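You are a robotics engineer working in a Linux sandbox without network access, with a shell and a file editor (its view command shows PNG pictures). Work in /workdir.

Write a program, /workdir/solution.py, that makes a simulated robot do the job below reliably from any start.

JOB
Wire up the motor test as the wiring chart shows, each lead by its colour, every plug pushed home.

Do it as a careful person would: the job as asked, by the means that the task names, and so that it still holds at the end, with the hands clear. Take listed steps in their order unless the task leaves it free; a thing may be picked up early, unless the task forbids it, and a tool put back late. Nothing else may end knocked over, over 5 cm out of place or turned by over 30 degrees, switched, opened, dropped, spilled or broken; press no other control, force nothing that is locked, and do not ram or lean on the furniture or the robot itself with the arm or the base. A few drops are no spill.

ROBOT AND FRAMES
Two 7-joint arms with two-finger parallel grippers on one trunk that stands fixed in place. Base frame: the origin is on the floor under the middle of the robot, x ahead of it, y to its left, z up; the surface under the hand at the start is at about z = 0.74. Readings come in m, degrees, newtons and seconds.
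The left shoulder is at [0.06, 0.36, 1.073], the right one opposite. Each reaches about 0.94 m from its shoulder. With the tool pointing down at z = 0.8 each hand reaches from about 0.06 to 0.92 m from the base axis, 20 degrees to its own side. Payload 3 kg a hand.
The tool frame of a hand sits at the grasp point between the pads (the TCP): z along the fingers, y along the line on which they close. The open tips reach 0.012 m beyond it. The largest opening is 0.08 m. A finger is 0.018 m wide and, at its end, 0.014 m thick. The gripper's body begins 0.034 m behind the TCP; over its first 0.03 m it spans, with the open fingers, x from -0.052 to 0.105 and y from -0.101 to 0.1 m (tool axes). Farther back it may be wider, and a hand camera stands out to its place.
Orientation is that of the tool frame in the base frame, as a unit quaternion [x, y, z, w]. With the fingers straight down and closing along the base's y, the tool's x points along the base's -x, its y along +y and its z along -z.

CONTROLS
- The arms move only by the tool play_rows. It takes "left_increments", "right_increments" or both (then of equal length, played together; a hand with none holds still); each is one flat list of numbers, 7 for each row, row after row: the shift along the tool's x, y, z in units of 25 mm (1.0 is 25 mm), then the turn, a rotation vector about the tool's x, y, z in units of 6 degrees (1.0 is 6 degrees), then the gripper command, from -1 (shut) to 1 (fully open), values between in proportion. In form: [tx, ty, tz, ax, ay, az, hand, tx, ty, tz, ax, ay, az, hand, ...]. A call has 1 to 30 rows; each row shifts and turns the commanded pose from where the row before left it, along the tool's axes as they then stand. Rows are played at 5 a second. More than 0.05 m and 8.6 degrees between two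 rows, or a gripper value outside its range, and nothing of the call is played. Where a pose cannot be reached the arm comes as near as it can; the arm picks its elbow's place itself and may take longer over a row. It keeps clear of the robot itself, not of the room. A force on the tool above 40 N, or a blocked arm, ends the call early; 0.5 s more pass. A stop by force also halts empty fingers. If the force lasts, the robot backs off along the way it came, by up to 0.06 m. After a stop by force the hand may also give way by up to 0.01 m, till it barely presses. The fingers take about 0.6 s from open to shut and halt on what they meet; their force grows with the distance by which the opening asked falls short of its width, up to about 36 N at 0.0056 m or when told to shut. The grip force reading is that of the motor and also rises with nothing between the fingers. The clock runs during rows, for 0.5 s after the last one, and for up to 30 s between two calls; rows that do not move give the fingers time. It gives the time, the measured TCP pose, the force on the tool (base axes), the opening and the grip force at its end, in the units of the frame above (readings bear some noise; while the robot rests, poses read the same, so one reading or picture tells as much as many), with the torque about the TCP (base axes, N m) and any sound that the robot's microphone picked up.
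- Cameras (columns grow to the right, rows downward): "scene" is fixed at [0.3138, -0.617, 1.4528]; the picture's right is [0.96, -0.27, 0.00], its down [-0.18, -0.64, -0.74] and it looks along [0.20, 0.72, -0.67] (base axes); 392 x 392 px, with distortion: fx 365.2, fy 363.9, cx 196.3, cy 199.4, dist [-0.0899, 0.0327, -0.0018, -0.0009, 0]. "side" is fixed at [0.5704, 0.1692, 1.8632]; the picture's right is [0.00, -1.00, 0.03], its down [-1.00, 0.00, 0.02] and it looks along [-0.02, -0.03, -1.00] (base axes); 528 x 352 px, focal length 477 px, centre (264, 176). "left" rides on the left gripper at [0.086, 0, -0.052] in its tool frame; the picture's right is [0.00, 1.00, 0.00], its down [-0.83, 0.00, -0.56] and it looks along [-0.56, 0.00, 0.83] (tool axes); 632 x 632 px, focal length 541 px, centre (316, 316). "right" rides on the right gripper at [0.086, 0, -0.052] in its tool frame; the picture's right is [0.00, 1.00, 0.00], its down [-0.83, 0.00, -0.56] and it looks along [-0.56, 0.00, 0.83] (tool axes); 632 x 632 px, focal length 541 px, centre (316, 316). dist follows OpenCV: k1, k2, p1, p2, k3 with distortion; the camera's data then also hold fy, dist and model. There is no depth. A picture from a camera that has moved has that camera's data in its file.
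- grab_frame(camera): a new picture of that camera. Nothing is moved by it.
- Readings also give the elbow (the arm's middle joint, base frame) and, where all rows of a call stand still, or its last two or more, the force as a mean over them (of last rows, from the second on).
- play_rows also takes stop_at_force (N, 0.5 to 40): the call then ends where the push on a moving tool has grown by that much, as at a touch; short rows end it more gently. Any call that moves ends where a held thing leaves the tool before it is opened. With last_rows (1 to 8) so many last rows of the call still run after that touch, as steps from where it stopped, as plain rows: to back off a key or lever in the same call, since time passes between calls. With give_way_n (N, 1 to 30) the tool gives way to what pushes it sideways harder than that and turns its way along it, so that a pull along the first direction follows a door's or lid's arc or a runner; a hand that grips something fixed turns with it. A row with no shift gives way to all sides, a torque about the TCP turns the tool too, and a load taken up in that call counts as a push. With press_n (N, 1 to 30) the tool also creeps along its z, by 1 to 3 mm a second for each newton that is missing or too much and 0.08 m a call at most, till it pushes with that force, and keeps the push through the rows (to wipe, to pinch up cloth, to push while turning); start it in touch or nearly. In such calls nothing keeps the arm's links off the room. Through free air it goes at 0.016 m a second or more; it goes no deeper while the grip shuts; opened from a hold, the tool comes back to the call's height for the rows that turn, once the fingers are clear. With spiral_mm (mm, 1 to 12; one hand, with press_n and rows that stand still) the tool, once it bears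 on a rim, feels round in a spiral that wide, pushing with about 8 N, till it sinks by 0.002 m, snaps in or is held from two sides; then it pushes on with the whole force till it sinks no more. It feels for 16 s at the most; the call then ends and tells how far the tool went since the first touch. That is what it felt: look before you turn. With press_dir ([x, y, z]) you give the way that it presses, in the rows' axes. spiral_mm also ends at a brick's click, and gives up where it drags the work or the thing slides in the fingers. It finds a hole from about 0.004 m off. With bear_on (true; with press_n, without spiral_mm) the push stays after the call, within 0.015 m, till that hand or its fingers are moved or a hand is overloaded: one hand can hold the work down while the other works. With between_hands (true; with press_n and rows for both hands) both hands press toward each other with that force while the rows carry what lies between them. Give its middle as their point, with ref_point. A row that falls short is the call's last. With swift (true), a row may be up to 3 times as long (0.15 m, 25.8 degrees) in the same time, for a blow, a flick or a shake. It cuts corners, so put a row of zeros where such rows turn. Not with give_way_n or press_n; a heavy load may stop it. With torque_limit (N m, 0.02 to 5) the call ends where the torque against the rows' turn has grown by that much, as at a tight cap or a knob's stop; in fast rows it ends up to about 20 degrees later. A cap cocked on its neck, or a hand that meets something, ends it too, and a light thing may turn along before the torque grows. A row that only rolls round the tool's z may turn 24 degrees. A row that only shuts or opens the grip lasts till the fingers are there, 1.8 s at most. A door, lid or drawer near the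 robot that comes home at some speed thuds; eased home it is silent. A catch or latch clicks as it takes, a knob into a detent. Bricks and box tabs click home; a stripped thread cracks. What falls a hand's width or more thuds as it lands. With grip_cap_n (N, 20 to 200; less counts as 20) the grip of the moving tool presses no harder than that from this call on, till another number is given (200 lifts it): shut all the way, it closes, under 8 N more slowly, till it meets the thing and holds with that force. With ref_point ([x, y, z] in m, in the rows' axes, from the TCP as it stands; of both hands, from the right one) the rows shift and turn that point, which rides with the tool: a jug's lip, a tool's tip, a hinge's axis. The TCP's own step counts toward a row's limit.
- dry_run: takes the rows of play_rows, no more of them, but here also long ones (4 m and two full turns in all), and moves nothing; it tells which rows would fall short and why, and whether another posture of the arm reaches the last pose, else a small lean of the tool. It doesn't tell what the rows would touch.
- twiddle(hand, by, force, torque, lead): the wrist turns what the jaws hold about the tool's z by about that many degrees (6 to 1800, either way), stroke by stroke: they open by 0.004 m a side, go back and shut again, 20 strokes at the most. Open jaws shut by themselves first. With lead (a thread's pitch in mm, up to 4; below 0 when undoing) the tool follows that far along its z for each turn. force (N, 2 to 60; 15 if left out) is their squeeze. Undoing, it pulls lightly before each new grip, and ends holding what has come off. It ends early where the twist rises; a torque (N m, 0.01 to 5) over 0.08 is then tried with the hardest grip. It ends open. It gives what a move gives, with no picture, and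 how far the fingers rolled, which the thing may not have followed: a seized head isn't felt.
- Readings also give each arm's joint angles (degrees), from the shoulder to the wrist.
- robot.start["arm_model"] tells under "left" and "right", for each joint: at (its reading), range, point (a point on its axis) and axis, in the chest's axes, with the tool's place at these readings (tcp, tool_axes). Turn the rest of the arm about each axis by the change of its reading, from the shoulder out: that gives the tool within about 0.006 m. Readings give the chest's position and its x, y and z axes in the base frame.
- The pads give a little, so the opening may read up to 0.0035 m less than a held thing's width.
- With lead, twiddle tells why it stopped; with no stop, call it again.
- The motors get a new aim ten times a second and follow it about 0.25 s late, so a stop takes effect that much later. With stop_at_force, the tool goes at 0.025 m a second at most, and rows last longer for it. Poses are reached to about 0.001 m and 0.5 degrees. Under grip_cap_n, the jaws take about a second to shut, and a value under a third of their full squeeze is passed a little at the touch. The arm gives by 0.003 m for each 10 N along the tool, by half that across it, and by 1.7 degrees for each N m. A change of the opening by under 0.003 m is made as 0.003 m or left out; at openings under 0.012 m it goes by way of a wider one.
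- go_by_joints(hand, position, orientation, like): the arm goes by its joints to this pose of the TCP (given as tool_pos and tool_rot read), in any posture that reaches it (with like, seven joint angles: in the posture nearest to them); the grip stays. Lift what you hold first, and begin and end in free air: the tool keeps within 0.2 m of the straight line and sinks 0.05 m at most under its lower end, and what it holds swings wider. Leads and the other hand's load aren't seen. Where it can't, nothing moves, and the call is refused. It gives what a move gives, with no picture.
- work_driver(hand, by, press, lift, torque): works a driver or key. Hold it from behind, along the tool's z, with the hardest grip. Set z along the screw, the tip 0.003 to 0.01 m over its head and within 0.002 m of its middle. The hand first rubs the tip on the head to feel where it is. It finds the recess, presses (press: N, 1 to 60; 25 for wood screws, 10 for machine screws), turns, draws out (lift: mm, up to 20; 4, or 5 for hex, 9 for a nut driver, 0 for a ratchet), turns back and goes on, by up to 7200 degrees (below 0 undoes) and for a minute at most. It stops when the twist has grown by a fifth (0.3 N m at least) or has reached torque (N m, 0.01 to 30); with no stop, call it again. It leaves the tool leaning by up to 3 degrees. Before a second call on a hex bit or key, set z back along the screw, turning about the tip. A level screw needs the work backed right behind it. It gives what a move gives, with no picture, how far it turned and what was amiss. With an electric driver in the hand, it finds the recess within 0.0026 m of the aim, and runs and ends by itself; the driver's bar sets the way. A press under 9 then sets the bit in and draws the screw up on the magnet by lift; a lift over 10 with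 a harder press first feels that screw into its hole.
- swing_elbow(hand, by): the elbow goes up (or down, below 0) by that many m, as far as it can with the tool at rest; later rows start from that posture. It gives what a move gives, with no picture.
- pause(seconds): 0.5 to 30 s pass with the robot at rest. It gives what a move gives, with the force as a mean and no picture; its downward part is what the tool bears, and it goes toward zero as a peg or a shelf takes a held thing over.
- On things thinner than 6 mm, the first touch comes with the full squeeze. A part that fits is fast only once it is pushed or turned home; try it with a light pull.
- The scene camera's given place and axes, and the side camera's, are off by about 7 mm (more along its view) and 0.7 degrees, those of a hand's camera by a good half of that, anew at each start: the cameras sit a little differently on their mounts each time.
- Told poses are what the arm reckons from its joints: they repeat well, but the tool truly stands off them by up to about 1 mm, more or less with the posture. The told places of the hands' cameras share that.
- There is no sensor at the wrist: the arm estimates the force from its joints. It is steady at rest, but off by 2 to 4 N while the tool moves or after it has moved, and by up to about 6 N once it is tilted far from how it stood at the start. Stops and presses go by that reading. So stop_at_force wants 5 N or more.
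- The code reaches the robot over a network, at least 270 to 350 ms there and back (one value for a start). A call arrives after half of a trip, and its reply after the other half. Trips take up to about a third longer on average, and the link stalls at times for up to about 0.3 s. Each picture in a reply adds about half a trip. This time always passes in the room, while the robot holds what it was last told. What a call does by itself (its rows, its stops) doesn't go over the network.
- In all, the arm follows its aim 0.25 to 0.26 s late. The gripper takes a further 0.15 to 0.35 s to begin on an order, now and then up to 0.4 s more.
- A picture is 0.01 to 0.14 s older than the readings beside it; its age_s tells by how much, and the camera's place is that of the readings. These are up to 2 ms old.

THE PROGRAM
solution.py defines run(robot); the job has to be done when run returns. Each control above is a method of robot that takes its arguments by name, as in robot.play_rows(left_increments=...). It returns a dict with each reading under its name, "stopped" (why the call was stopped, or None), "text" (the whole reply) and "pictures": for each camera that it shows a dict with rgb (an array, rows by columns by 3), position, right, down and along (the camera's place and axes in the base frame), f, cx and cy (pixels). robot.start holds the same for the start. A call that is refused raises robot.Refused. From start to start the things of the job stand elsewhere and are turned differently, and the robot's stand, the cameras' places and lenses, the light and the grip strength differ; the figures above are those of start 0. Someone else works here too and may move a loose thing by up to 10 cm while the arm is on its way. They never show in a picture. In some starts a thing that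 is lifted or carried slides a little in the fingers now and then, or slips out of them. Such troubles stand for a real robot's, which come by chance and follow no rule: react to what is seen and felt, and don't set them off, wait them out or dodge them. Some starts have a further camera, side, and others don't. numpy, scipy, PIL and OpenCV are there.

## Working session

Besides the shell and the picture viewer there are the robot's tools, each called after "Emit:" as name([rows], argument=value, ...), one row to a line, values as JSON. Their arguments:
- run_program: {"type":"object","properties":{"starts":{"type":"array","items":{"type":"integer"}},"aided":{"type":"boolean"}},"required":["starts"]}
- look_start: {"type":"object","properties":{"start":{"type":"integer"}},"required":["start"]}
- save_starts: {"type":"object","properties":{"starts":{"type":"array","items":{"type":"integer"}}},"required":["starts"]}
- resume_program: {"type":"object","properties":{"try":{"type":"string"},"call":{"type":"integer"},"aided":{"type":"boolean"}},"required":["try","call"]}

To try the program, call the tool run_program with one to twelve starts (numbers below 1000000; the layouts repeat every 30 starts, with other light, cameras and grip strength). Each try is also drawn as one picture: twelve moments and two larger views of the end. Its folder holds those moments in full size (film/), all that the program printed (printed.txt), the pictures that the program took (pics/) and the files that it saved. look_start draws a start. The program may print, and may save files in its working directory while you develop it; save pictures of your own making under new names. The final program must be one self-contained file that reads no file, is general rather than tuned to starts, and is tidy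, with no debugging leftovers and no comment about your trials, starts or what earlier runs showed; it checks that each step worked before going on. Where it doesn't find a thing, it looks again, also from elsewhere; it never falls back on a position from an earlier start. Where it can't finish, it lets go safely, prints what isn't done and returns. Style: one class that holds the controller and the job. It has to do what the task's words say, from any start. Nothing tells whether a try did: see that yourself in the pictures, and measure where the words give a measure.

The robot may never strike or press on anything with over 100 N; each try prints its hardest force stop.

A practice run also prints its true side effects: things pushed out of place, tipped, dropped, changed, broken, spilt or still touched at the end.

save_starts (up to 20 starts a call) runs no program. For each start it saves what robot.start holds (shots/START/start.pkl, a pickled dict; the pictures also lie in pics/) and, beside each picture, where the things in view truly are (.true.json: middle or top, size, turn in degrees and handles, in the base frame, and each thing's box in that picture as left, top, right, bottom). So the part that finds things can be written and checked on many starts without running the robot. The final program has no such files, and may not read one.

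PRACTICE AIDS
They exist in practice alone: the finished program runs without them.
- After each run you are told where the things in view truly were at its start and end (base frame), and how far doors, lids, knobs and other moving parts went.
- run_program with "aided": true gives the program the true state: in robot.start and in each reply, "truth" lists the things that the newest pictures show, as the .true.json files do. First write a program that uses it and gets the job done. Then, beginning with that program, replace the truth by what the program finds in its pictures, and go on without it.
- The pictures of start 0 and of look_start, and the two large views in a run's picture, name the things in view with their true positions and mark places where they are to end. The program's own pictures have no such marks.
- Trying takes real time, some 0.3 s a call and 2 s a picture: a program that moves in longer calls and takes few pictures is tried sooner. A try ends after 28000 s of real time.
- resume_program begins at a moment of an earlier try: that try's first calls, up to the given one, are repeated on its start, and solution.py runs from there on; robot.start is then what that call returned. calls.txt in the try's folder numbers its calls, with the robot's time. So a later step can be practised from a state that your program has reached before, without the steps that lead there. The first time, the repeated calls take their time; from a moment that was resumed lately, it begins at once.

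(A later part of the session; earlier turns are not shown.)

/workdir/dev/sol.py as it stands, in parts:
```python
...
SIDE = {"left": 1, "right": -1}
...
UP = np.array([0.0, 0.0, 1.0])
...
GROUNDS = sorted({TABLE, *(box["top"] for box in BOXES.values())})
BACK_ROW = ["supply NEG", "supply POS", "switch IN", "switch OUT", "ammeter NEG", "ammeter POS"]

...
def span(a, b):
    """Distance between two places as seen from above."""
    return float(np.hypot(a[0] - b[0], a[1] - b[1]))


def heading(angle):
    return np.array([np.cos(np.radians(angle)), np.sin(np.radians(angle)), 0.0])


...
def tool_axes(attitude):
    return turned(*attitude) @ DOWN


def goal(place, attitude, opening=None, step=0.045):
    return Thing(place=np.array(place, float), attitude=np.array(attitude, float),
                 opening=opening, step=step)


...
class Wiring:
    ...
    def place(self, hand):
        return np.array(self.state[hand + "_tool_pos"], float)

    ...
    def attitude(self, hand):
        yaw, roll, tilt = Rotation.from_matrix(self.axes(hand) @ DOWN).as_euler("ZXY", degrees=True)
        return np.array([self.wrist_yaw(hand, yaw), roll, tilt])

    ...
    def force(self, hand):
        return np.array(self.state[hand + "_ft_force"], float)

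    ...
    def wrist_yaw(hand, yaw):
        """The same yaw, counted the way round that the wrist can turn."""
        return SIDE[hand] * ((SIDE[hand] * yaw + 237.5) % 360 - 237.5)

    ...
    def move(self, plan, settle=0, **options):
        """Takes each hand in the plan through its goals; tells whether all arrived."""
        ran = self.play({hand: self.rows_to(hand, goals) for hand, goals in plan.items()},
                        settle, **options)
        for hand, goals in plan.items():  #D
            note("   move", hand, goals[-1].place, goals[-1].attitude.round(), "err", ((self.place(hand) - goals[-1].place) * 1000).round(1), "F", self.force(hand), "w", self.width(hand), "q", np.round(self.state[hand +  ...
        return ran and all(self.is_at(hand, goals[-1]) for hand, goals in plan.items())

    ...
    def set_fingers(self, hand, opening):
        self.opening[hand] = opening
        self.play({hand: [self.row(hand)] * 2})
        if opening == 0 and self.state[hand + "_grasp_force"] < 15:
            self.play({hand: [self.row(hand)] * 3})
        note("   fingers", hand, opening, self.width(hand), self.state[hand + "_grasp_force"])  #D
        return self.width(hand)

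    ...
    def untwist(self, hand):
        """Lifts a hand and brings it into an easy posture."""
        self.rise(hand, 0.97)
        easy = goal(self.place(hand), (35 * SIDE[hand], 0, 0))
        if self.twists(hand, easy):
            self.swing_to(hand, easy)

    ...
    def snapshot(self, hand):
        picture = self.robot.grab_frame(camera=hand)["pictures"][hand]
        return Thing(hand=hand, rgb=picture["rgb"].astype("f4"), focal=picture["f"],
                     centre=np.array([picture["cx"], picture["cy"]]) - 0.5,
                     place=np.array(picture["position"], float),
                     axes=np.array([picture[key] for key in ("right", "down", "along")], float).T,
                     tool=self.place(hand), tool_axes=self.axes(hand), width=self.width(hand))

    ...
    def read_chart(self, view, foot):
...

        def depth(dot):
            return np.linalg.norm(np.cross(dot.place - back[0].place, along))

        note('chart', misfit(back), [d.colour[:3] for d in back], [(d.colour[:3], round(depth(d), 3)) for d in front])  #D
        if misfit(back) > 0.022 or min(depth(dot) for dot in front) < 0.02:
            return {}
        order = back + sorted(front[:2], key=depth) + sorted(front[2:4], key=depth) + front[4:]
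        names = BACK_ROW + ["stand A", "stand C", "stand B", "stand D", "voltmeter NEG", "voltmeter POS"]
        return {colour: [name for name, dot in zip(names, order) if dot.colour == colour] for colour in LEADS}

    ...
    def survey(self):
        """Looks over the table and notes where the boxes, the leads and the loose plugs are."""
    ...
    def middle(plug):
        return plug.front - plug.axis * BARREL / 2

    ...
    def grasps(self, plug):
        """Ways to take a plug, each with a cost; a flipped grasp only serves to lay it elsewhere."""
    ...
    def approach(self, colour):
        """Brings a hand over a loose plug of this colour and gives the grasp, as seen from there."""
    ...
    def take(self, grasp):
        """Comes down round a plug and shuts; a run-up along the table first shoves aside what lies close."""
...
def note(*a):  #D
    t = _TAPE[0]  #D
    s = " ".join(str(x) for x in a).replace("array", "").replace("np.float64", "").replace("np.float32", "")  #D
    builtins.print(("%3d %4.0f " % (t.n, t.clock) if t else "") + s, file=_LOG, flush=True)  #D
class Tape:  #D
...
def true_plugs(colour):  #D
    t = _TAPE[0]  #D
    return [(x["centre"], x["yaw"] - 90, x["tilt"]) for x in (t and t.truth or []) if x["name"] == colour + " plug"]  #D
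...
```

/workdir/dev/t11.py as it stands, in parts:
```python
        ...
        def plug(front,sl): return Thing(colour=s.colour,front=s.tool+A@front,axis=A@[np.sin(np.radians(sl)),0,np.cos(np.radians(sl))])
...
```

View /workdir/v/L0.png

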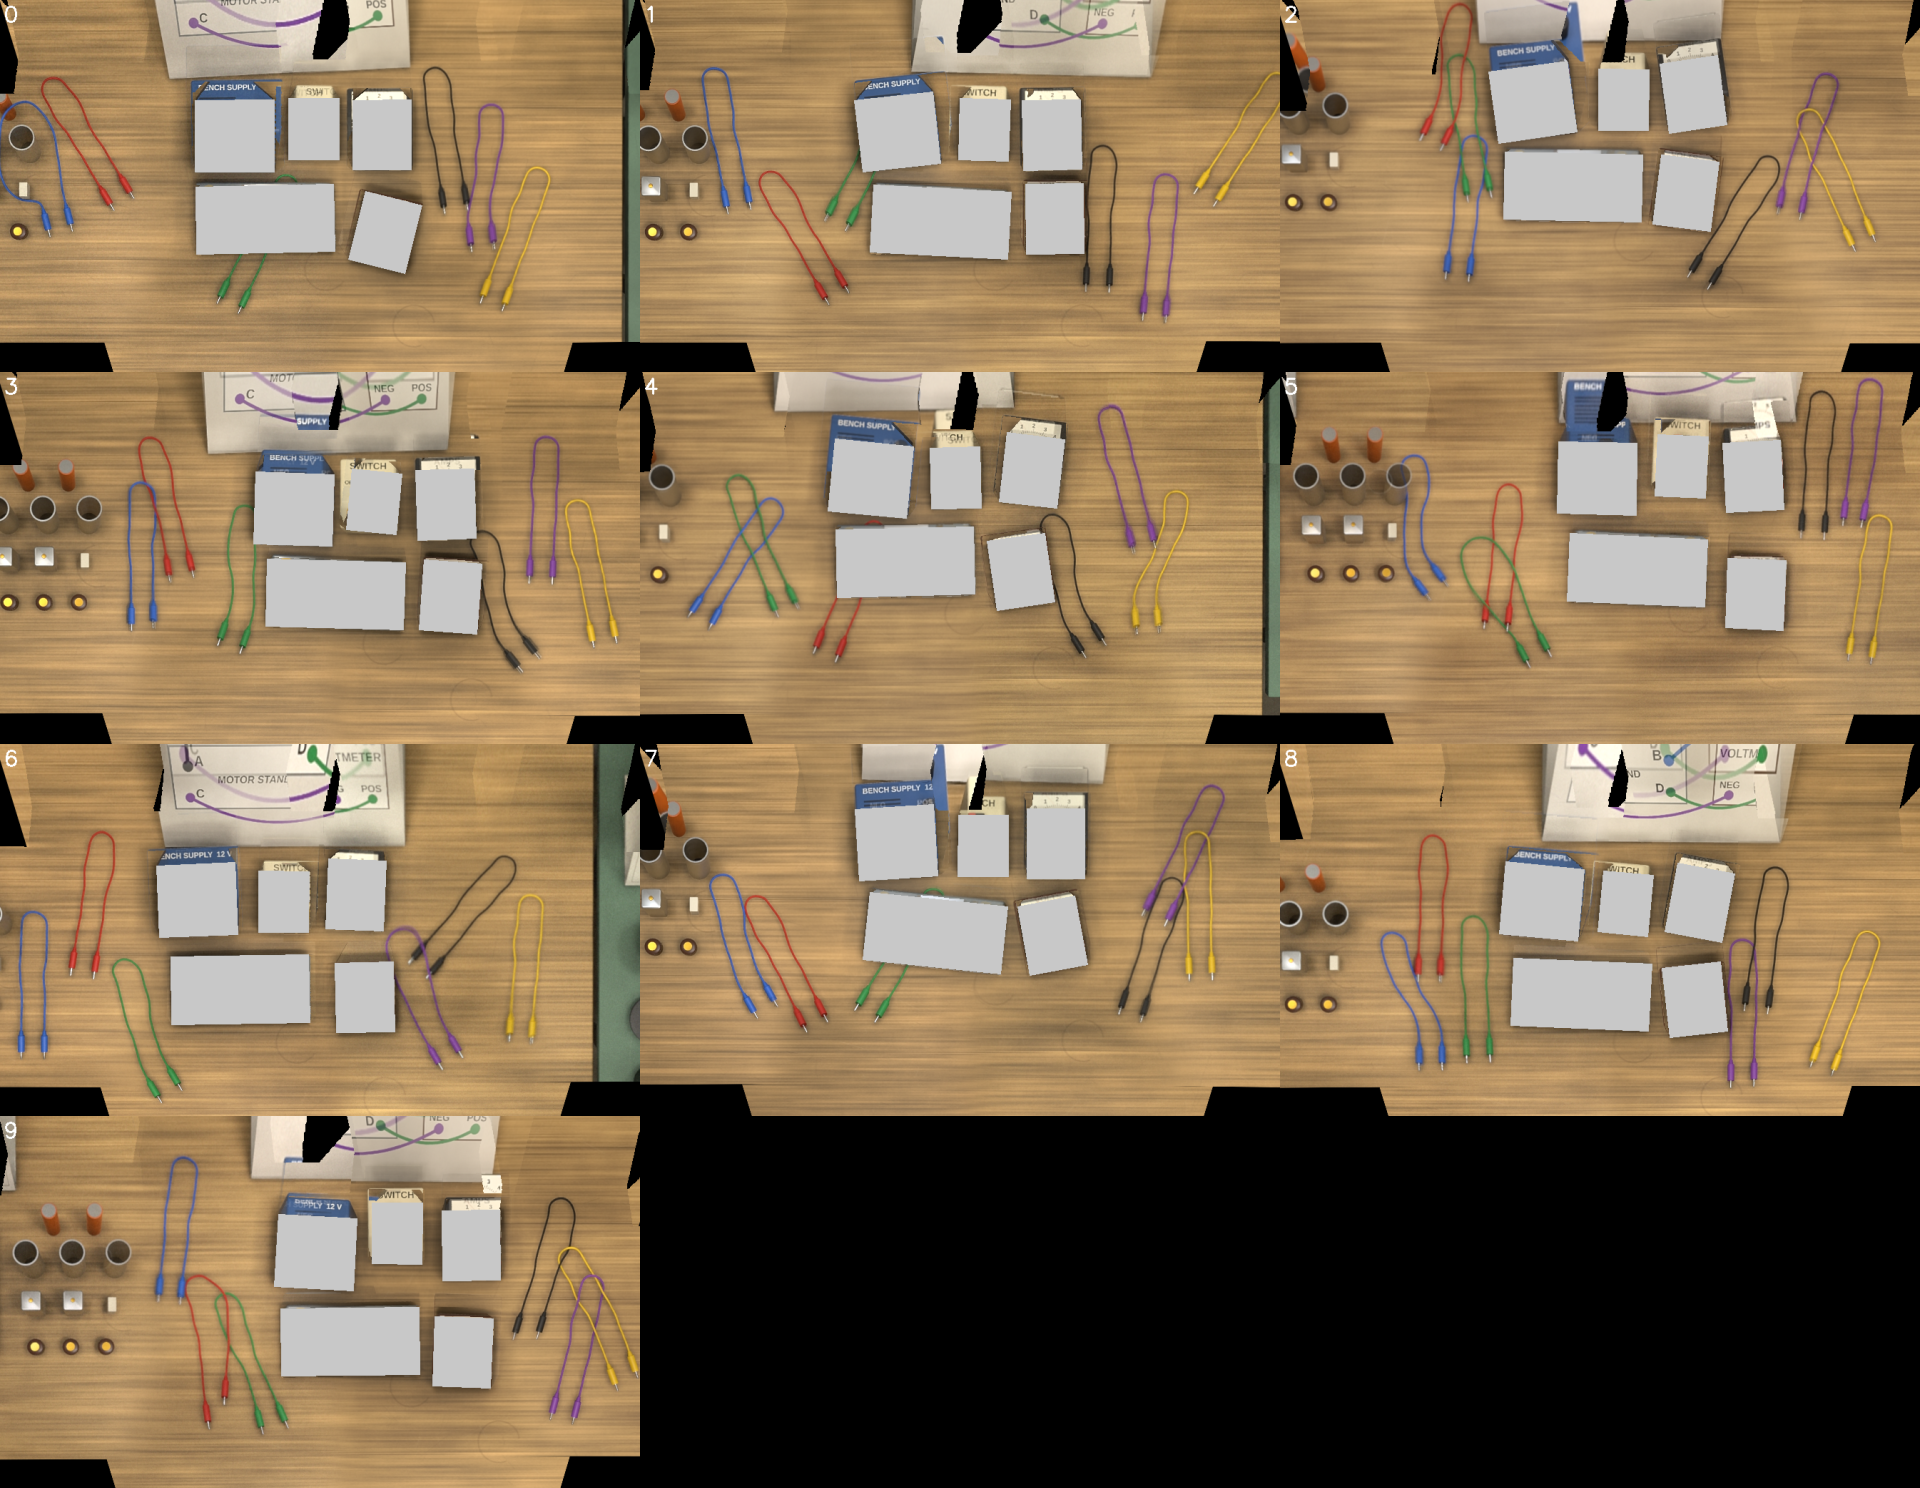

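View /workdir/v/L1.png

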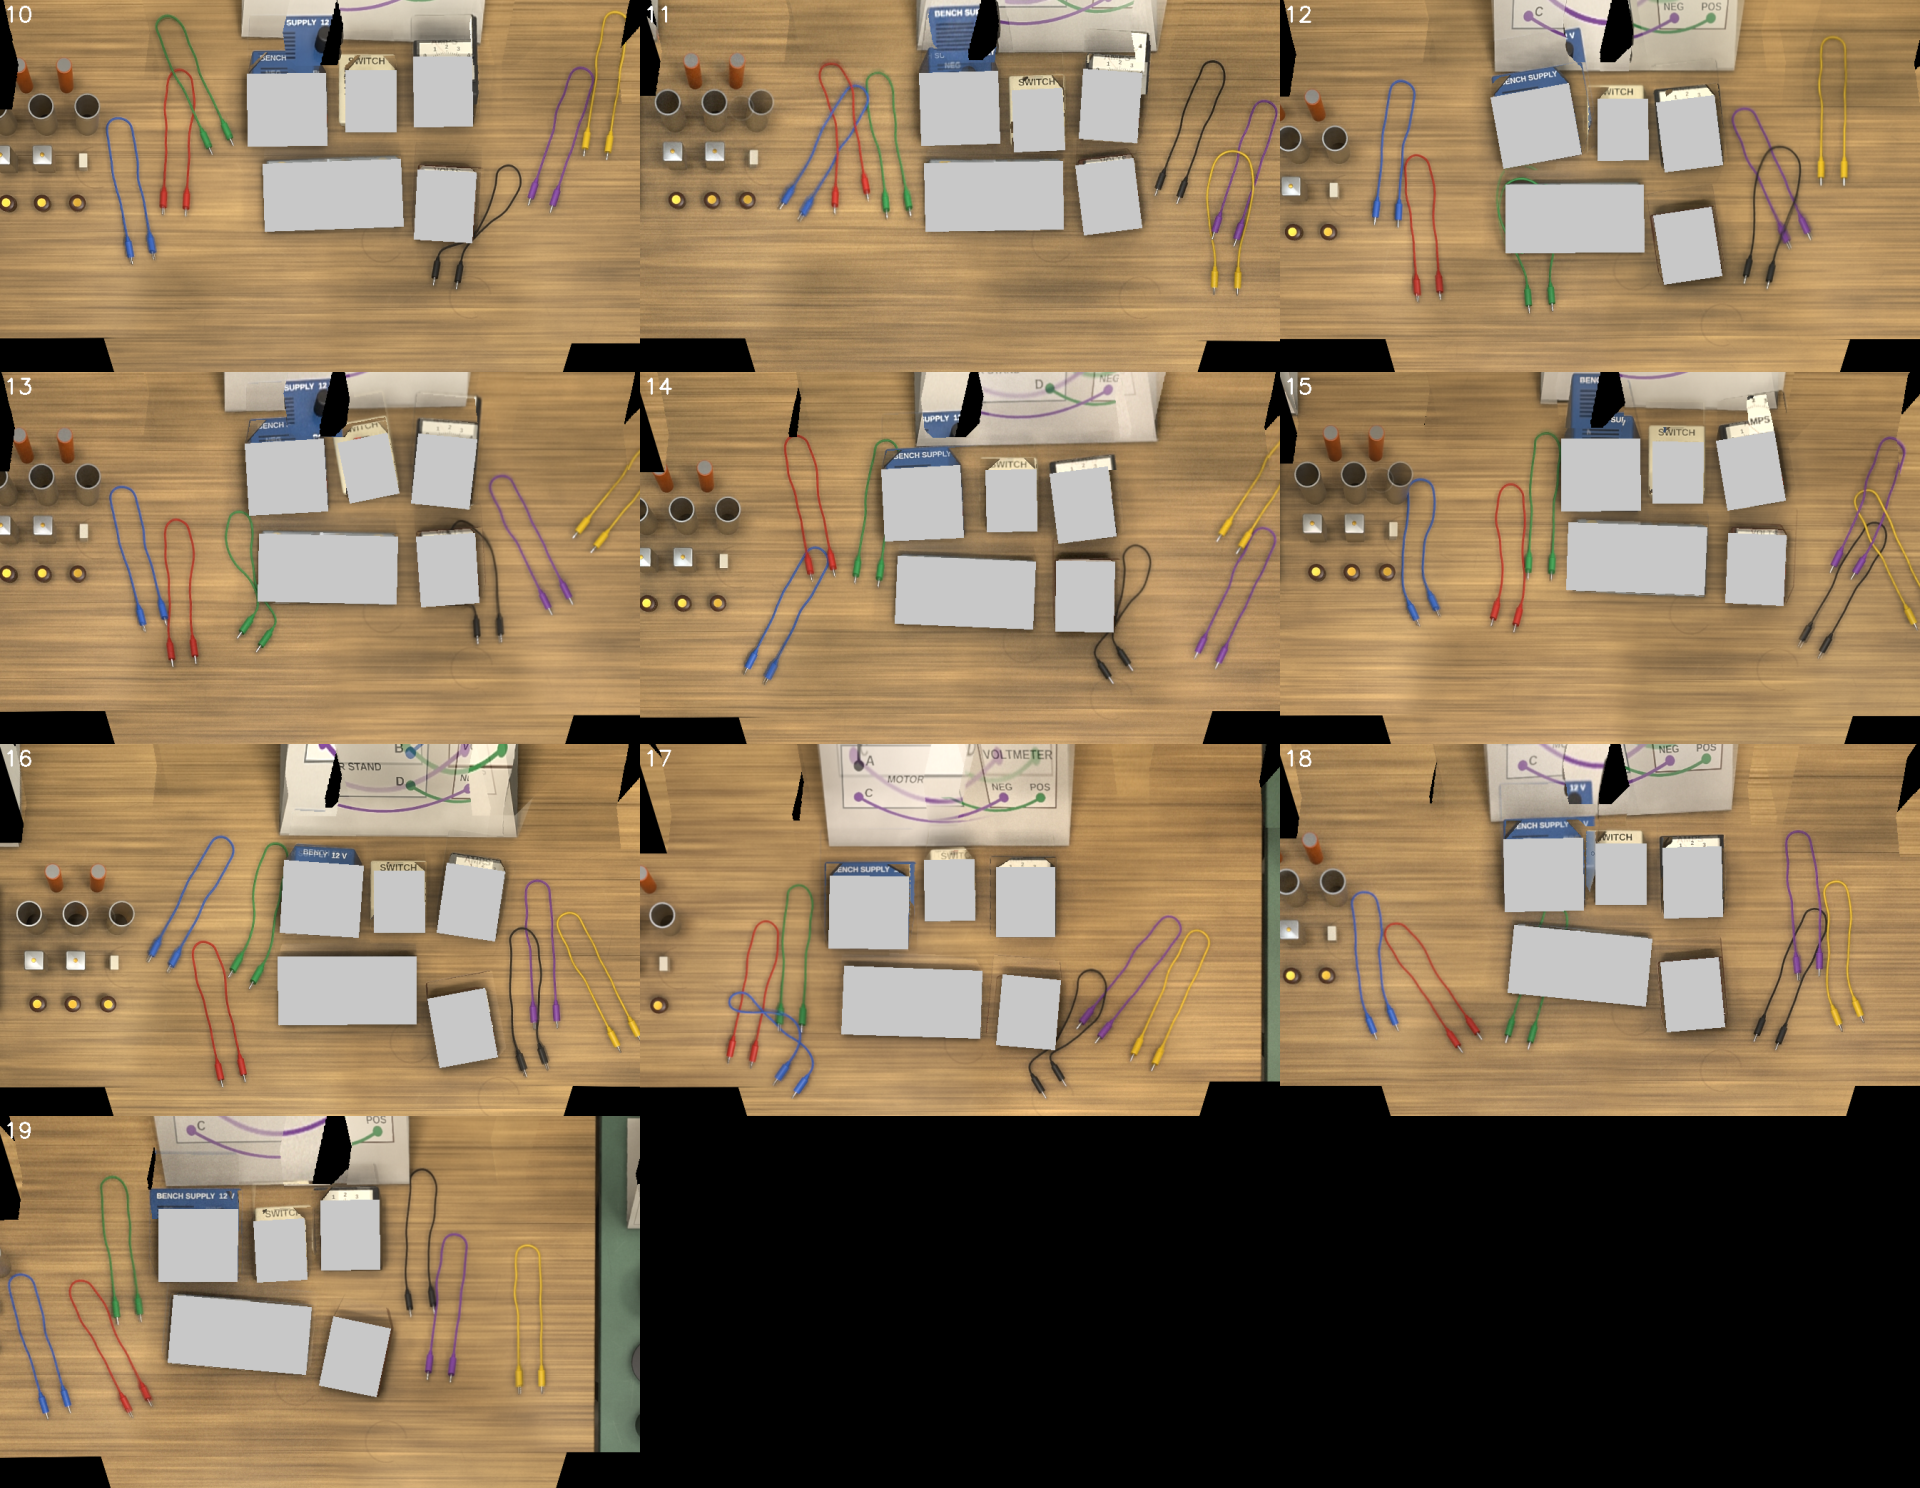

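View /workdir/v/L2.png

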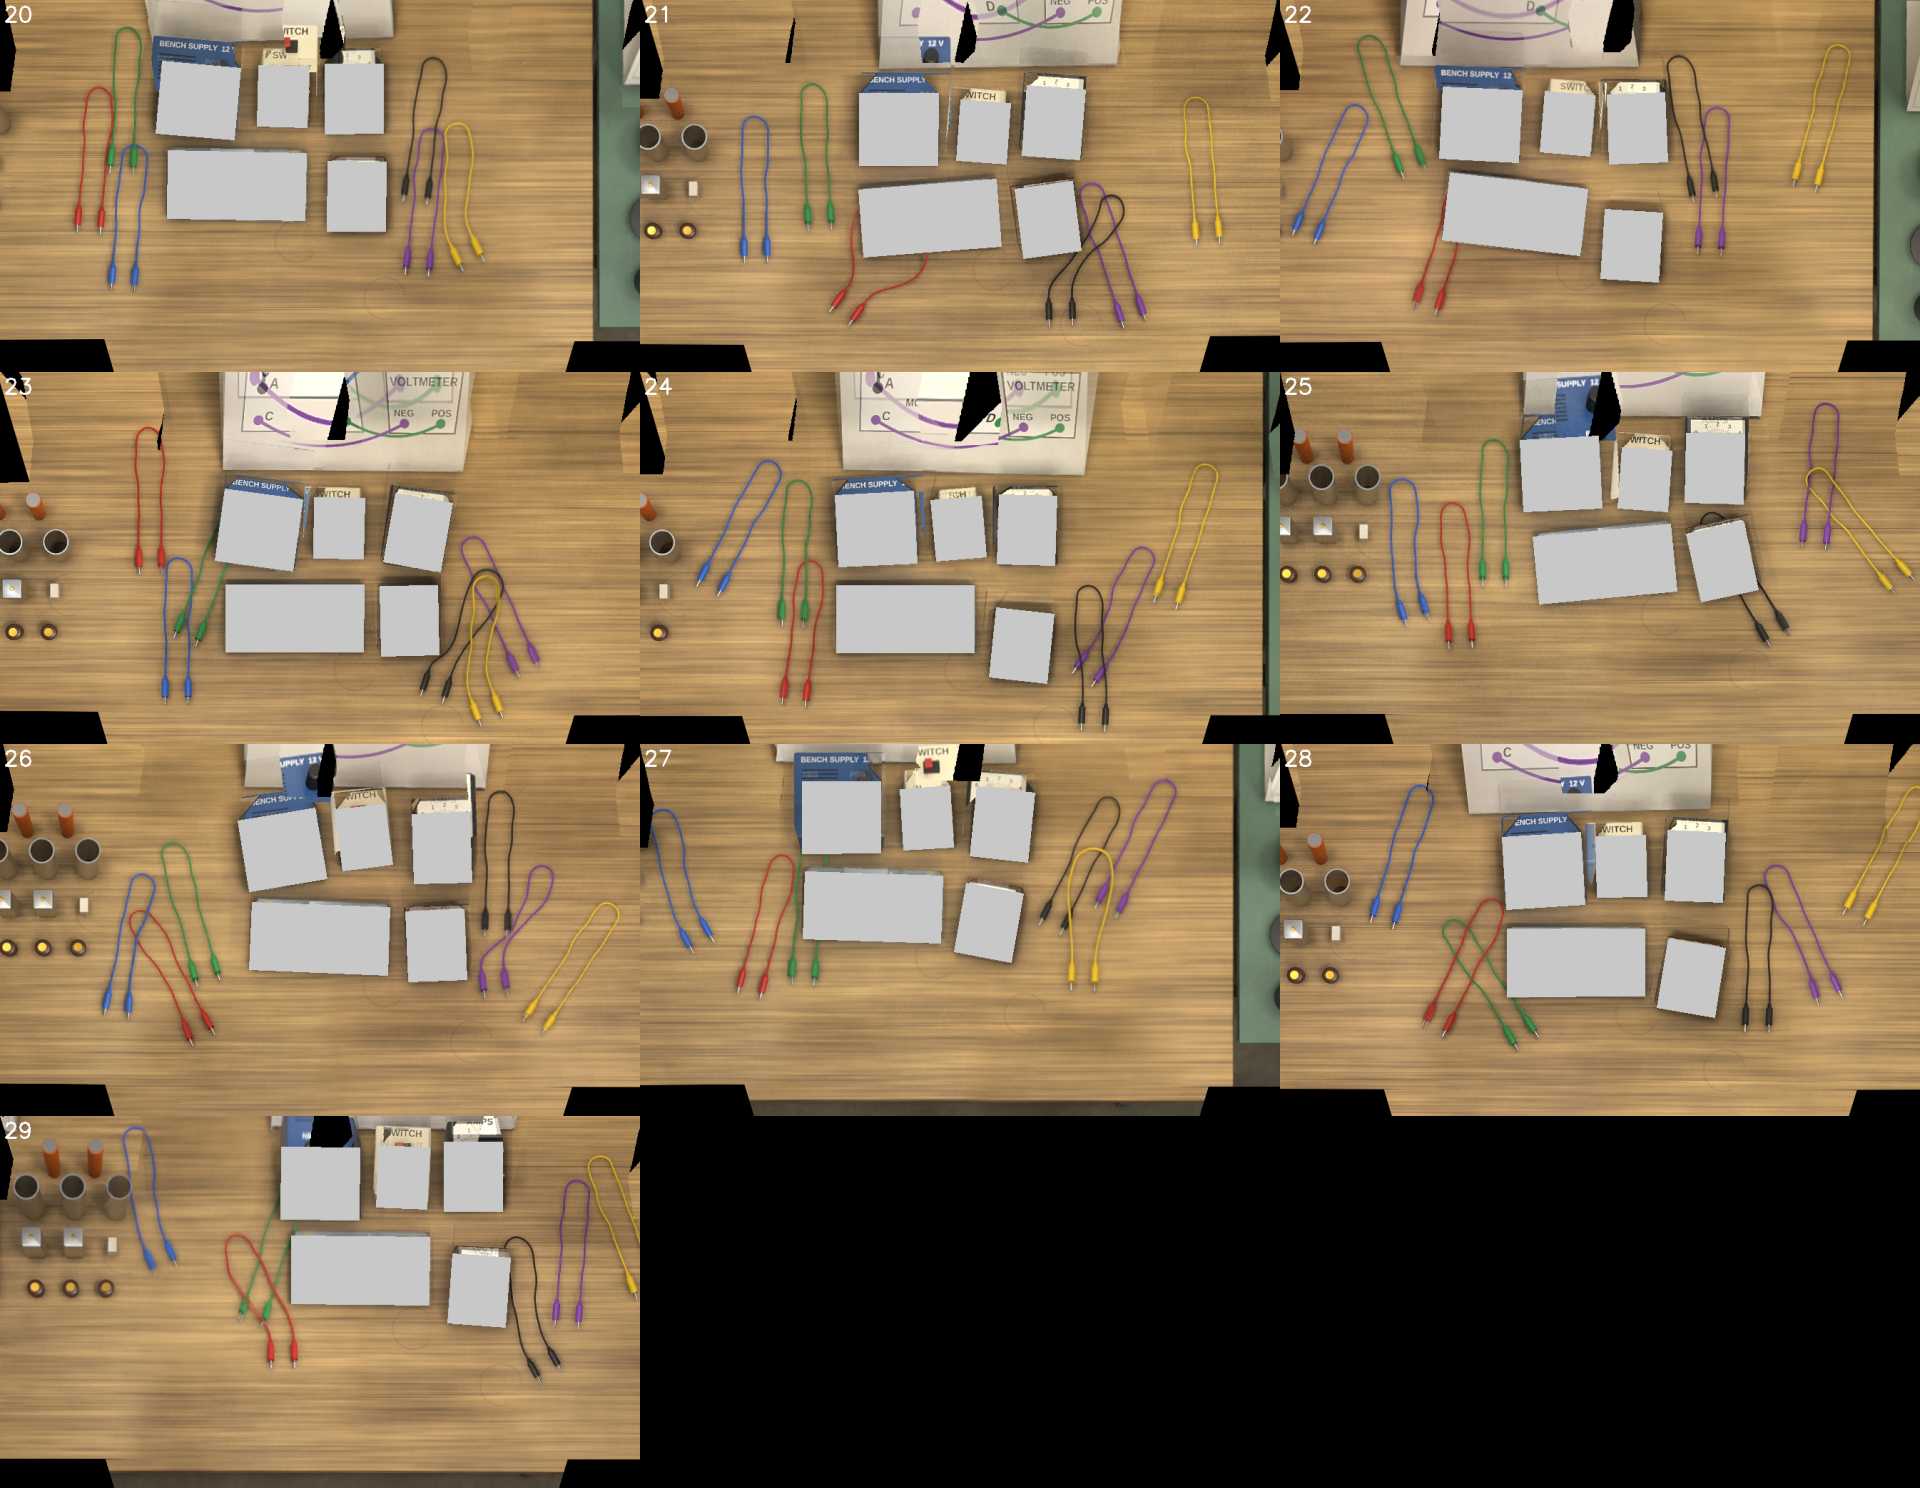

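```bash
cd /workdir; cat > dev/x1.py <<'E'
CASES = {22: [("red", "left", (0.432, 0.379), 125, 0.28)],
         0: [("green", "left", (0.45, 0.23), 200, 0.26)],
         25: [("black", "right", (0.512, -0.262), -125, 0.28)],
         14: [("green", "left", (0.603, 0.242), 175, 0.26), ("black", "right", (0.448, -0.227), -105, 0.26)],
         18: [("green", "left", (0.449, 0.216), 205, 0.28)],
         27: [("green", "left", (0.555, 0.353), 180, 0.18)]}
class X(Wiring):
    want = None
    def best_grasp(self, plugs):
        hand, at = self.want
        plugs = sorted(plugs, key=lambda p: span(self.middle(p), at))[:1]
        return min((w for p in plugs for w in self.grasps(p) if w.hand == hand and w.plug.axis @ tool_axes(w.attitude)[:, 0] > 0), key=lambda w: w.cost, default=None)
    def shifts(self, old):
        self.survey()
        note("SHIFTS", {k: (((b.place - old[k][0]) * 1000)[:2].round().tolist(), round(b.yaw - old[k][1])) for k, b in self.boxes.items() if span(b.place, old[k][0]) > 0.003})
    def go(self):
        self.chart={'black':['supply NEG','stand A'],'red':['supply POS','switch IN'],'yellow':['switch OUT','ammeter POS'],'blue':['ammeter NEG','stand B'],'purple':['stand C','voltmeter NEG'],'green':['stand D','voltmeter POS']}
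        self.survey()
        for colour, hand, at, way, length in CASES[int(os.getcwd().split("start")[-1])]:
            old = {k: (b.place.copy(), b.yaw) for k, b in self.boxes.items()}
            self.want = hand, at
            g = self.approach(colour)
            note("take", self.take(g), g.place, g.attitude)
            yaw = self.wrist_yaw(hand, way + 180)
            self.move({hand: [goal(g.place + UP * 0.012, (g.attitude[0], 0, 0), step=0.01)]})
            for s in np.arange(0.04, length + 0.021, 0.04):
                s = min(s, length)
                self.move({hand: [goal(g.place + heading(way) * s + UP * (0.012 + 0.15 * s), (yaw, 0, 0), step=0.012)]})
                note("PULL %.2f" % s, self.force(hand), true_plugs(colour))
                if round(s / 0.04) % 2: self.snapshot(hand)
            top = self.place(hand)
            for z in (0.87, 0.95, 1.03, 1.11, 1.2):
                self.move({hand: [goal([*top[:2], z], (yaw, 0, 0), step=0.02)]})
                note("PULL up %.2f" % z, self.force(hand), true_plugs(colour))
            self.move({hand: [goal([*top[:2], 0.99], (yaw, 0, 0), step=0.02)]})
            self.untwist(hand)
            self.move({hand: [goal([0.42, SIDE[hand] * 0.38, 0.97], (0, 0, 0)), goal([0.42, SIDE[hand] * 0.38, 0.78], (0, 0, 0))]})
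            self.set_fingers(hand, 0.04)
            self.shifts(old)
def run(robot):
    try: X(Tape(robot)).go()
    except Exception:
        import traceback; note(traceback.format_exc()); raise
E
cat dev/sol.py dev/x1.py > solution.py; python3 -c "compile(open('/workdir/solution.py').read(),'s','exec')"
```

```text
(no output)
```

Emit:
run_program(starts=[22,0,25,14,18,27], aided=true)

```text
start 22: the program ran to its end; ended at 94 s after 49 calls; force stops 1, the hardest at 40 N; side effects: mt motor was pushed out of place; picture: runs/027_start22/film.png
truly, at the start (base frame, m): red lead middle [0.553, 0.321, 0.742]; red plug middle [0.432, 0.379, 0.746], turned -107.0 degrees; red plug middle [0.42, 0.34, 0.746], turned -107.0 degrees; yellow lead middle [0.768, -0.337, 0.742]; yellow plug middle [0.644, -0.285, 0.746], turned -104.0 degrees; yellow plug middle [0.634, -0.324, 0.746], turned -104.0 degrees; blue lead middle [0.672, 0.52, 0.742]; blue plug middle [0.557, 0.59, 0.746], turned -113.0 degrees; blue plug middle [0.541, 0.553, 0.746], turned -113.0 degrees; black lead middle [0.75, -0.094, 0.743]; black plug middle [0.615, -0.1, 0.746], turned -78.0 degrees; black plug middle [0.624, -0.141, 0.746], turned -81.0 degrees; green lead middle [0.79, 0.438, 0.742]; green plug middle [0.658, 0.413, 0.746], turned -71.0 degrees; green plug middle [0.672, 0.375, 0.746], turned -71.0 degrees; purple lead middle [0.657, -0.14, 0.742]
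truly, at the end (base frame, m): red lead middle [0.294, 0.463, 0.743]; red plug middle [0.259, 0.657, 0.746], turned 163.0 degrees; red plug middle [0.303, 0.291, 0.751], turned -150.0 degrees; yellow lead middle [0.768, -0.337, 0.742]; yellow plug middle [0.644, -0.285, 0.746], turned -104.0 degrees; yellow plug middle [0.634, -0.324, 0.746], turned -104.0 degrees; blue lead middle [0.672, 0.52, 0.742]; blue plug middle [0.557, 0.59, 0.746], turned -113.0 degrees; blue plug middle [0.541, 0.553, 0.746], turned -113.0 degrees; black lead middle [0.75, -0.094, 0.743]; black plug middle [0.615, -0.1, 0.746], turned -78.0 degrees; black plug middle [0.624, -0.141, 0.746], turned -81.0 degrees; green lead middle [0.79, 0.438, 0.742]; green plug middle [0.658, 0.413, 0.746], turned -71.0 degrees; green plug middle [0.672, 0.375, 0.746], turned -71.0 degrees; purple lead middle [0.657, -0.14, 0.742]

start 0: the program ran to its end; ended at 83 s after 48 calls; force stops 0; side effects: mt green lead a on the floor; mt green lead b on the floor; picture: runs/027_start0/film.png
truly, at the start (base frame, m): red lead middle [0.726, 0.484, 0.742]; red plug middle [0.602, 0.433, 0.746], turned -59.0 degrees; red plug middle [0.623, 0.399, 0.746], turned -59.0 degrees; yellow lead middle [0.561, -0.293, 0.742]; yellow plug middle [0.443, -0.228, 0.746], turned -110.0 degrees; yellow plug middle [0.429, -0.266, 0.746], turned -110.0 degrees; blue lead middle [0.673, 0.565, 0.752]; blue plug middle [0.559, 0.538, 0.746], turned -76.0 degrees; blue plug middle [0.569, 0.499, 0.746], turned -76.0 degrees; black lead middle [0.733, -0.154, 0.742]; black plug middle [0.599, -0.154, 0.746], turned -81.0 degrees; black plug middle [0.605, -0.194, 0.746], turned -81.0 degrees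; green lead middle [0.551, 0.154, 0.742]; green plug middle [0.44, 0.23, 0.746], turned -116.0 degrees; green plug middle [0.423, 0.193, 0.746], turned -116.0 degrees; purple lead middle [0.667, -0.231, 0.742]
truly, at the end (base frame, m): red lead middle [0.726, 0.484, 0.742]; red plug middle [0.602, 0.433, 0.746], turned -59.0 degrees; red plug middle [0.623, 0.399, 0.746], turned -59.0 degrees; yellow lead middle [0.561, -0.293, 0.742]; yellow plug middle [0.443, -0.228, 0.746], turned -110.0 degrees; yellow plug middle [0.429, -0.266, 0.746], turned -110.0 degrees; blue lead middle [0.673, 0.565, 0.752]; blue plug middle [0.559, 0.538, 0.746], turned -76.0 degrees; blue plug middle [0.569, 0.499, 0.746], turned -76.0 degrees; black lead middle [0.733, -0.154, 0.742]; black plug middle [0.599, -0.154, 0.746], turned -81.0 degrees; black plug middle [0.605, -0.194, 0.746], turned -81.0 degrees; green lead middle [0.471, 0.276, 0.002]; green plug middle [0.32, 0.324, 0.006], turned -83.0 degrees; green plug middle [0.416, 0.283, 0.006], turned -168.0 degrees; purple lead middle [0.667, -0.231, 0.742]

start 25: the program ran to its end; ended at 91 s after 47 calls; force stops 0; side effects: none; picture: runs/027_start25/film.png
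truly, at the start (base frame, m): red lead middle [0.622, 0.312, 0.742]; red plug middle [0.489, 0.324, 0.746], turned -87.0 degrees; red plug middle [0.491, 0.284, 0.746], turned -87.0 degrees; yellow lead middle [0.697, -0.377, 0.744]; yellow plug middle [0.582, -0.445, 0.746], turned -52.0 degrees; yellow plug middle [0.606, -0.477, 0.746], turned -49.0 degrees; blue lead middle [0.664, 0.404, 0.742]; blue plug middle [0.528, 0.407, 0.746], turned -73.0 degrees; blue plug middle [0.54, 0.369, 0.746], turned -73.0 degrees; black lead middle [0.617, -0.179, 0.742]; black plug middle [0.492, -0.227, 0.746], turned -60.0 degrees; black plug middle [0.512, -0.262, 0.746], turned -60.0 degrees; green lead middle [0.732, 0.246, 0.742]; green plug middle [0.599, 0.265, 0.746], turned -90.0 degrees; green plug middle [0.599, 0.225, 0.746], turned -90.0 degrees; purple lead middle [0.797, -0.333, 0.743]
truly, at the end (base frame, m): red lead middle [0.622, 0.312, 0.742]; red plug middle [0.489, 0.324, 0.746], turned -87.0 degrees; red plug middle [0.491, 0.284, 0.746], turned -87.0 degrees; yellow lead middle [0.697, -0.377, 0.744]; yellow plug middle [0.582, -0.445, 0.746], turned -52.0 degrees; yellow plug middle [0.606, -0.477, 0.746], turned -49.0 degrees; blue lead middle [0.664, 0.404, 0.742]; blue plug middle [0.528, 0.407, 0.746], turned -73.0 degrees; blue plug middle [0.54, 0.369, 0.746], turned -73.0 degrees; black lead middle [0.463, -0.458, 0.747]; black plug middle [0.379, -0.386, 0.746], turned -96.0 degrees; black plug middle [0.428, -0.35, 0.747], turned -142.0 degrees; green lead middle [0.732, 0.246, 0.742]; green plug middle [0.599, 0.265, 0.746], turned -90.0 degrees; green plug middle [0.599, 0.225, 0.746], turned -90.0 degrees; purple lead middle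 [0.797, -0.333, 0.743]

start 14: the program ran to its end; ended at 161 s after 85 calls; force stops 0; side effects: none; picture: runs/027_start14/film.png
truly, at the start (base frame, m): red lead middle [0.741, 0.33, 0.742]; red plug middle [0.608, 0.324, 0.746], turned -79.0 degrees; red plug middle [0.615, 0.284, 0.746], turned -79.0 degrees; yellow lead middle [0.777, -0.487, 0.742]; yellow plug middle [0.675, -0.4, 0.746], turned -122.0 degrees; yellow plug middle [0.653, -0.434, 0.746], turned -122.0 degrees; blue lead middle [0.552, 0.351, 0.742]; blue plug middle [0.444, 0.429, 0.746], turned -117.0 degrees; blue plug middle [0.425, 0.394, 0.746], turned -117.0 degrees; black lead middle [0.554, -0.225, 0.742]; black plug middle [0.426, -0.193, 0.746], turned -56.0 degrees; black plug middle [0.448, -0.227, 0.746], turned -56.0 degrees; green lead middle [0.731, 0.202, 0.742]; green plug middle [0.603, 0.242, 0.746], turned -98.0 degrees; green plug middle [0.597, 0.201, 0.746], turned -98.0 degrees; purple lead middle [0.584, -0.434, 0.742]
truly, at the end (base frame, m): red lead middle [0.741, 0.33, 0.742]; red plug middle [0.608, 0.324, 0.746], turned -79.0 degrees; red plug middle [0.615, 0.284, 0.746], turned -79.0 degrees; yellow lead middle [0.777, -0.487, 0.742]; yellow plug middle [0.675, -0.4, 0.746], turned -122.0 degrees; yellow plug middle [0.653, -0.434, 0.746], turned -122.0 degrees; blue lead middle [0.554, 0.351, 0.742]; blue plug middle [0.445, 0.43, 0.746], turned -110.0 degrees; blue plug middle [0.433, 0.402, 0.746], turned -131.0 degrees; black lead middle [0.535, -0.417, 0.745]; black plug middle [0.436, -0.511, 0.746], turned -6.0 degrees; black plug middle [0.428, -0.379, 0.746], turned -68.0 degrees; green lead middle [0.464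, 0.346, 0.748]; green plug middle [0.415, 0.367, 0.75], turned -131.0 degrees; green plug middle [0.406, 0.22, 0.748], turned -49.0 degrees; purple lead middle [0.584, -0.434, 0.742]

start 18: the program ran to its end; ended at 102 s after 51 calls; force stops 0; side effects: none; picture: runs/027_start18/film.png
truly, at the start (base frame, m): red lead middle [0.551, 0.368, 0.742]; red plug middle [0.43, 0.311, 0.746], turned -56.0 degrees; red plug middle [0.452, 0.278, 0.746], turned -56.0 degrees; yellow lead middle [0.609, -0.359, 0.742]; yellow plug middle [0.472, -0.358, 0.746], turned -68.0 degrees; yellow plug middle [0.487, -0.395, 0.746], turned -68.0 degrees; blue lead middle [0.593, 0.464, 0.742]; blue plug middle [0.456, 0.459, 0.746], turned -69.0 degrees; blue plug middle [0.471, 0.421, 0.746], turned -69.0 degrees; black lead middle [0.569, -0.288, 0.742]; black plug middle [0.453, -0.22, 0.746], turned -112.0 degrees; black plug middle [0.438, -0.257, 0.746], turned -112.0 degrees; green lead middle [0.571, 0.159, 0.742]; green plug middle [0.449, 0.216, 0.746], turned -106.0 degrees; green plug middle [0.438, 0.177, 0.746], turned -106.0 degrees; purple lead middle [0.698, -0.298, 0.743]
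truly, at the end (base frame, m): red lead middle [0.551, 0.368, 0.742]; red plug middle [0.43, 0.311, 0.746], turned -56.0 degrees; red plug middle [0.452, 0.278, 0.746], turned -56.0 degrees; yellow lead middle [0.609, -0.359, 0.742]; yellow plug middle [0.472, -0.358, 0.746], turned -68.0 degrees; yellow plug middle [0.487, -0.395, 0.746], turned -68.0 degrees; blue lead middle [0.593, 0.464, 0.742]; blue plug middle [0.456, 0.459, 0.746], turned -69.0 degrees; blue plug middle [0.471, 0.421, 0.746], turned -69.0 degrees; black lead middle [0.569, -0.288, 0.742]; black plug middle [0.453, -0.22, 0.746], turned -112.0 degrees; black plug middle [0.438, -0.257, 0.746], turned -112.0 degrees; green lead middle [0.261, 0.366, 0.675]; green plug middle [0.395, 0.353, 0.746], turned 177.0 degrees; green plug middle [0.223, 0.361, 0.471], turned -179.0 degrees; purple lead middle [0.698, -0.298, 0.743]

start 27: the program ran to its end; ended at 82 s after 42 calls; force stops 0; side effects: none; picture: runs/027_start27/film.png
truly, at the start (base frame, m): red lead middle [0.66, 0.39, 0.742]; red plug middle [0.537, 0.444, 0.746], turned -105.0 degrees; red plug middle [0.527, 0.405, 0.746], turned -105.0 degrees; yellow lead middle [0.675, -0.166, 0.746]; yellow plug middle [0.545, -0.137, 0.746], turned -92.0 degrees; yellow plug middle [0.544, -0.177, 0.746], turned -92.0 degrees; blue lead middle [0.741, 0.561, 0.742]; blue plug middle [0.607, 0.537, 0.746], turned -62.0 degrees; blue plug middle [0.626, 0.502, 0.746], turned -62.0 degrees; black lead middle [0.768, -0.166, 0.742]; black plug middle [0.657, -0.09, 0.746], turned -115.0 degrees; black plug middle [0.64, -0.127, 0.746], turned -115.0 degrees; green lead middle [0.686, 0.323, 0.742]; green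 plug middle [0.555, 0.353, 0.746], turned -94.0 degrees; green plug middle [0.552, 0.312, 0.746], turned -94.0 degrees; purple lead middle [0.797, -0.263, 0.742]
truly, at the end (base frame, m): red lead middle [0.66, 0.39, 0.742]; red plug middle [0.537, 0.444, 0.746], turned -105.0 degrees; red plug middle [0.527, 0.405, 0.746], turned -105.0 degrees; yellow lead middle [0.675, -0.166, 0.746]; yellow plug middle [0.545, -0.137, 0.746], turned -92.0 degrees; yellow plug middle [0.544, -0.177, 0.746], turned -92.0 degrees; blue lead middle [0.741, 0.561, 0.742]; blue plug middle [0.607, 0.537, 0.746], turned -62.0 degrees; blue plug middle [0.626, 0.502, 0.746], turned -62.0 degrees; black lead middle [0.768, -0.166, 0.742]; black plug middle [0.657, -0.09, 0.746], turned -115.0 degrees; black plug middle [0.64, -0.127, 0.746], turned -115.0 degrees; green lead middle [0.66, 0.315, 0.745]; green plug middle [0.551, 0.221, 0.746], turned -22.0 degrees; green plug middle [0.575, 0.31, 0.749], turned -95.0 degrees; purple lead middle [0.797, -0.263, 0.742]
```

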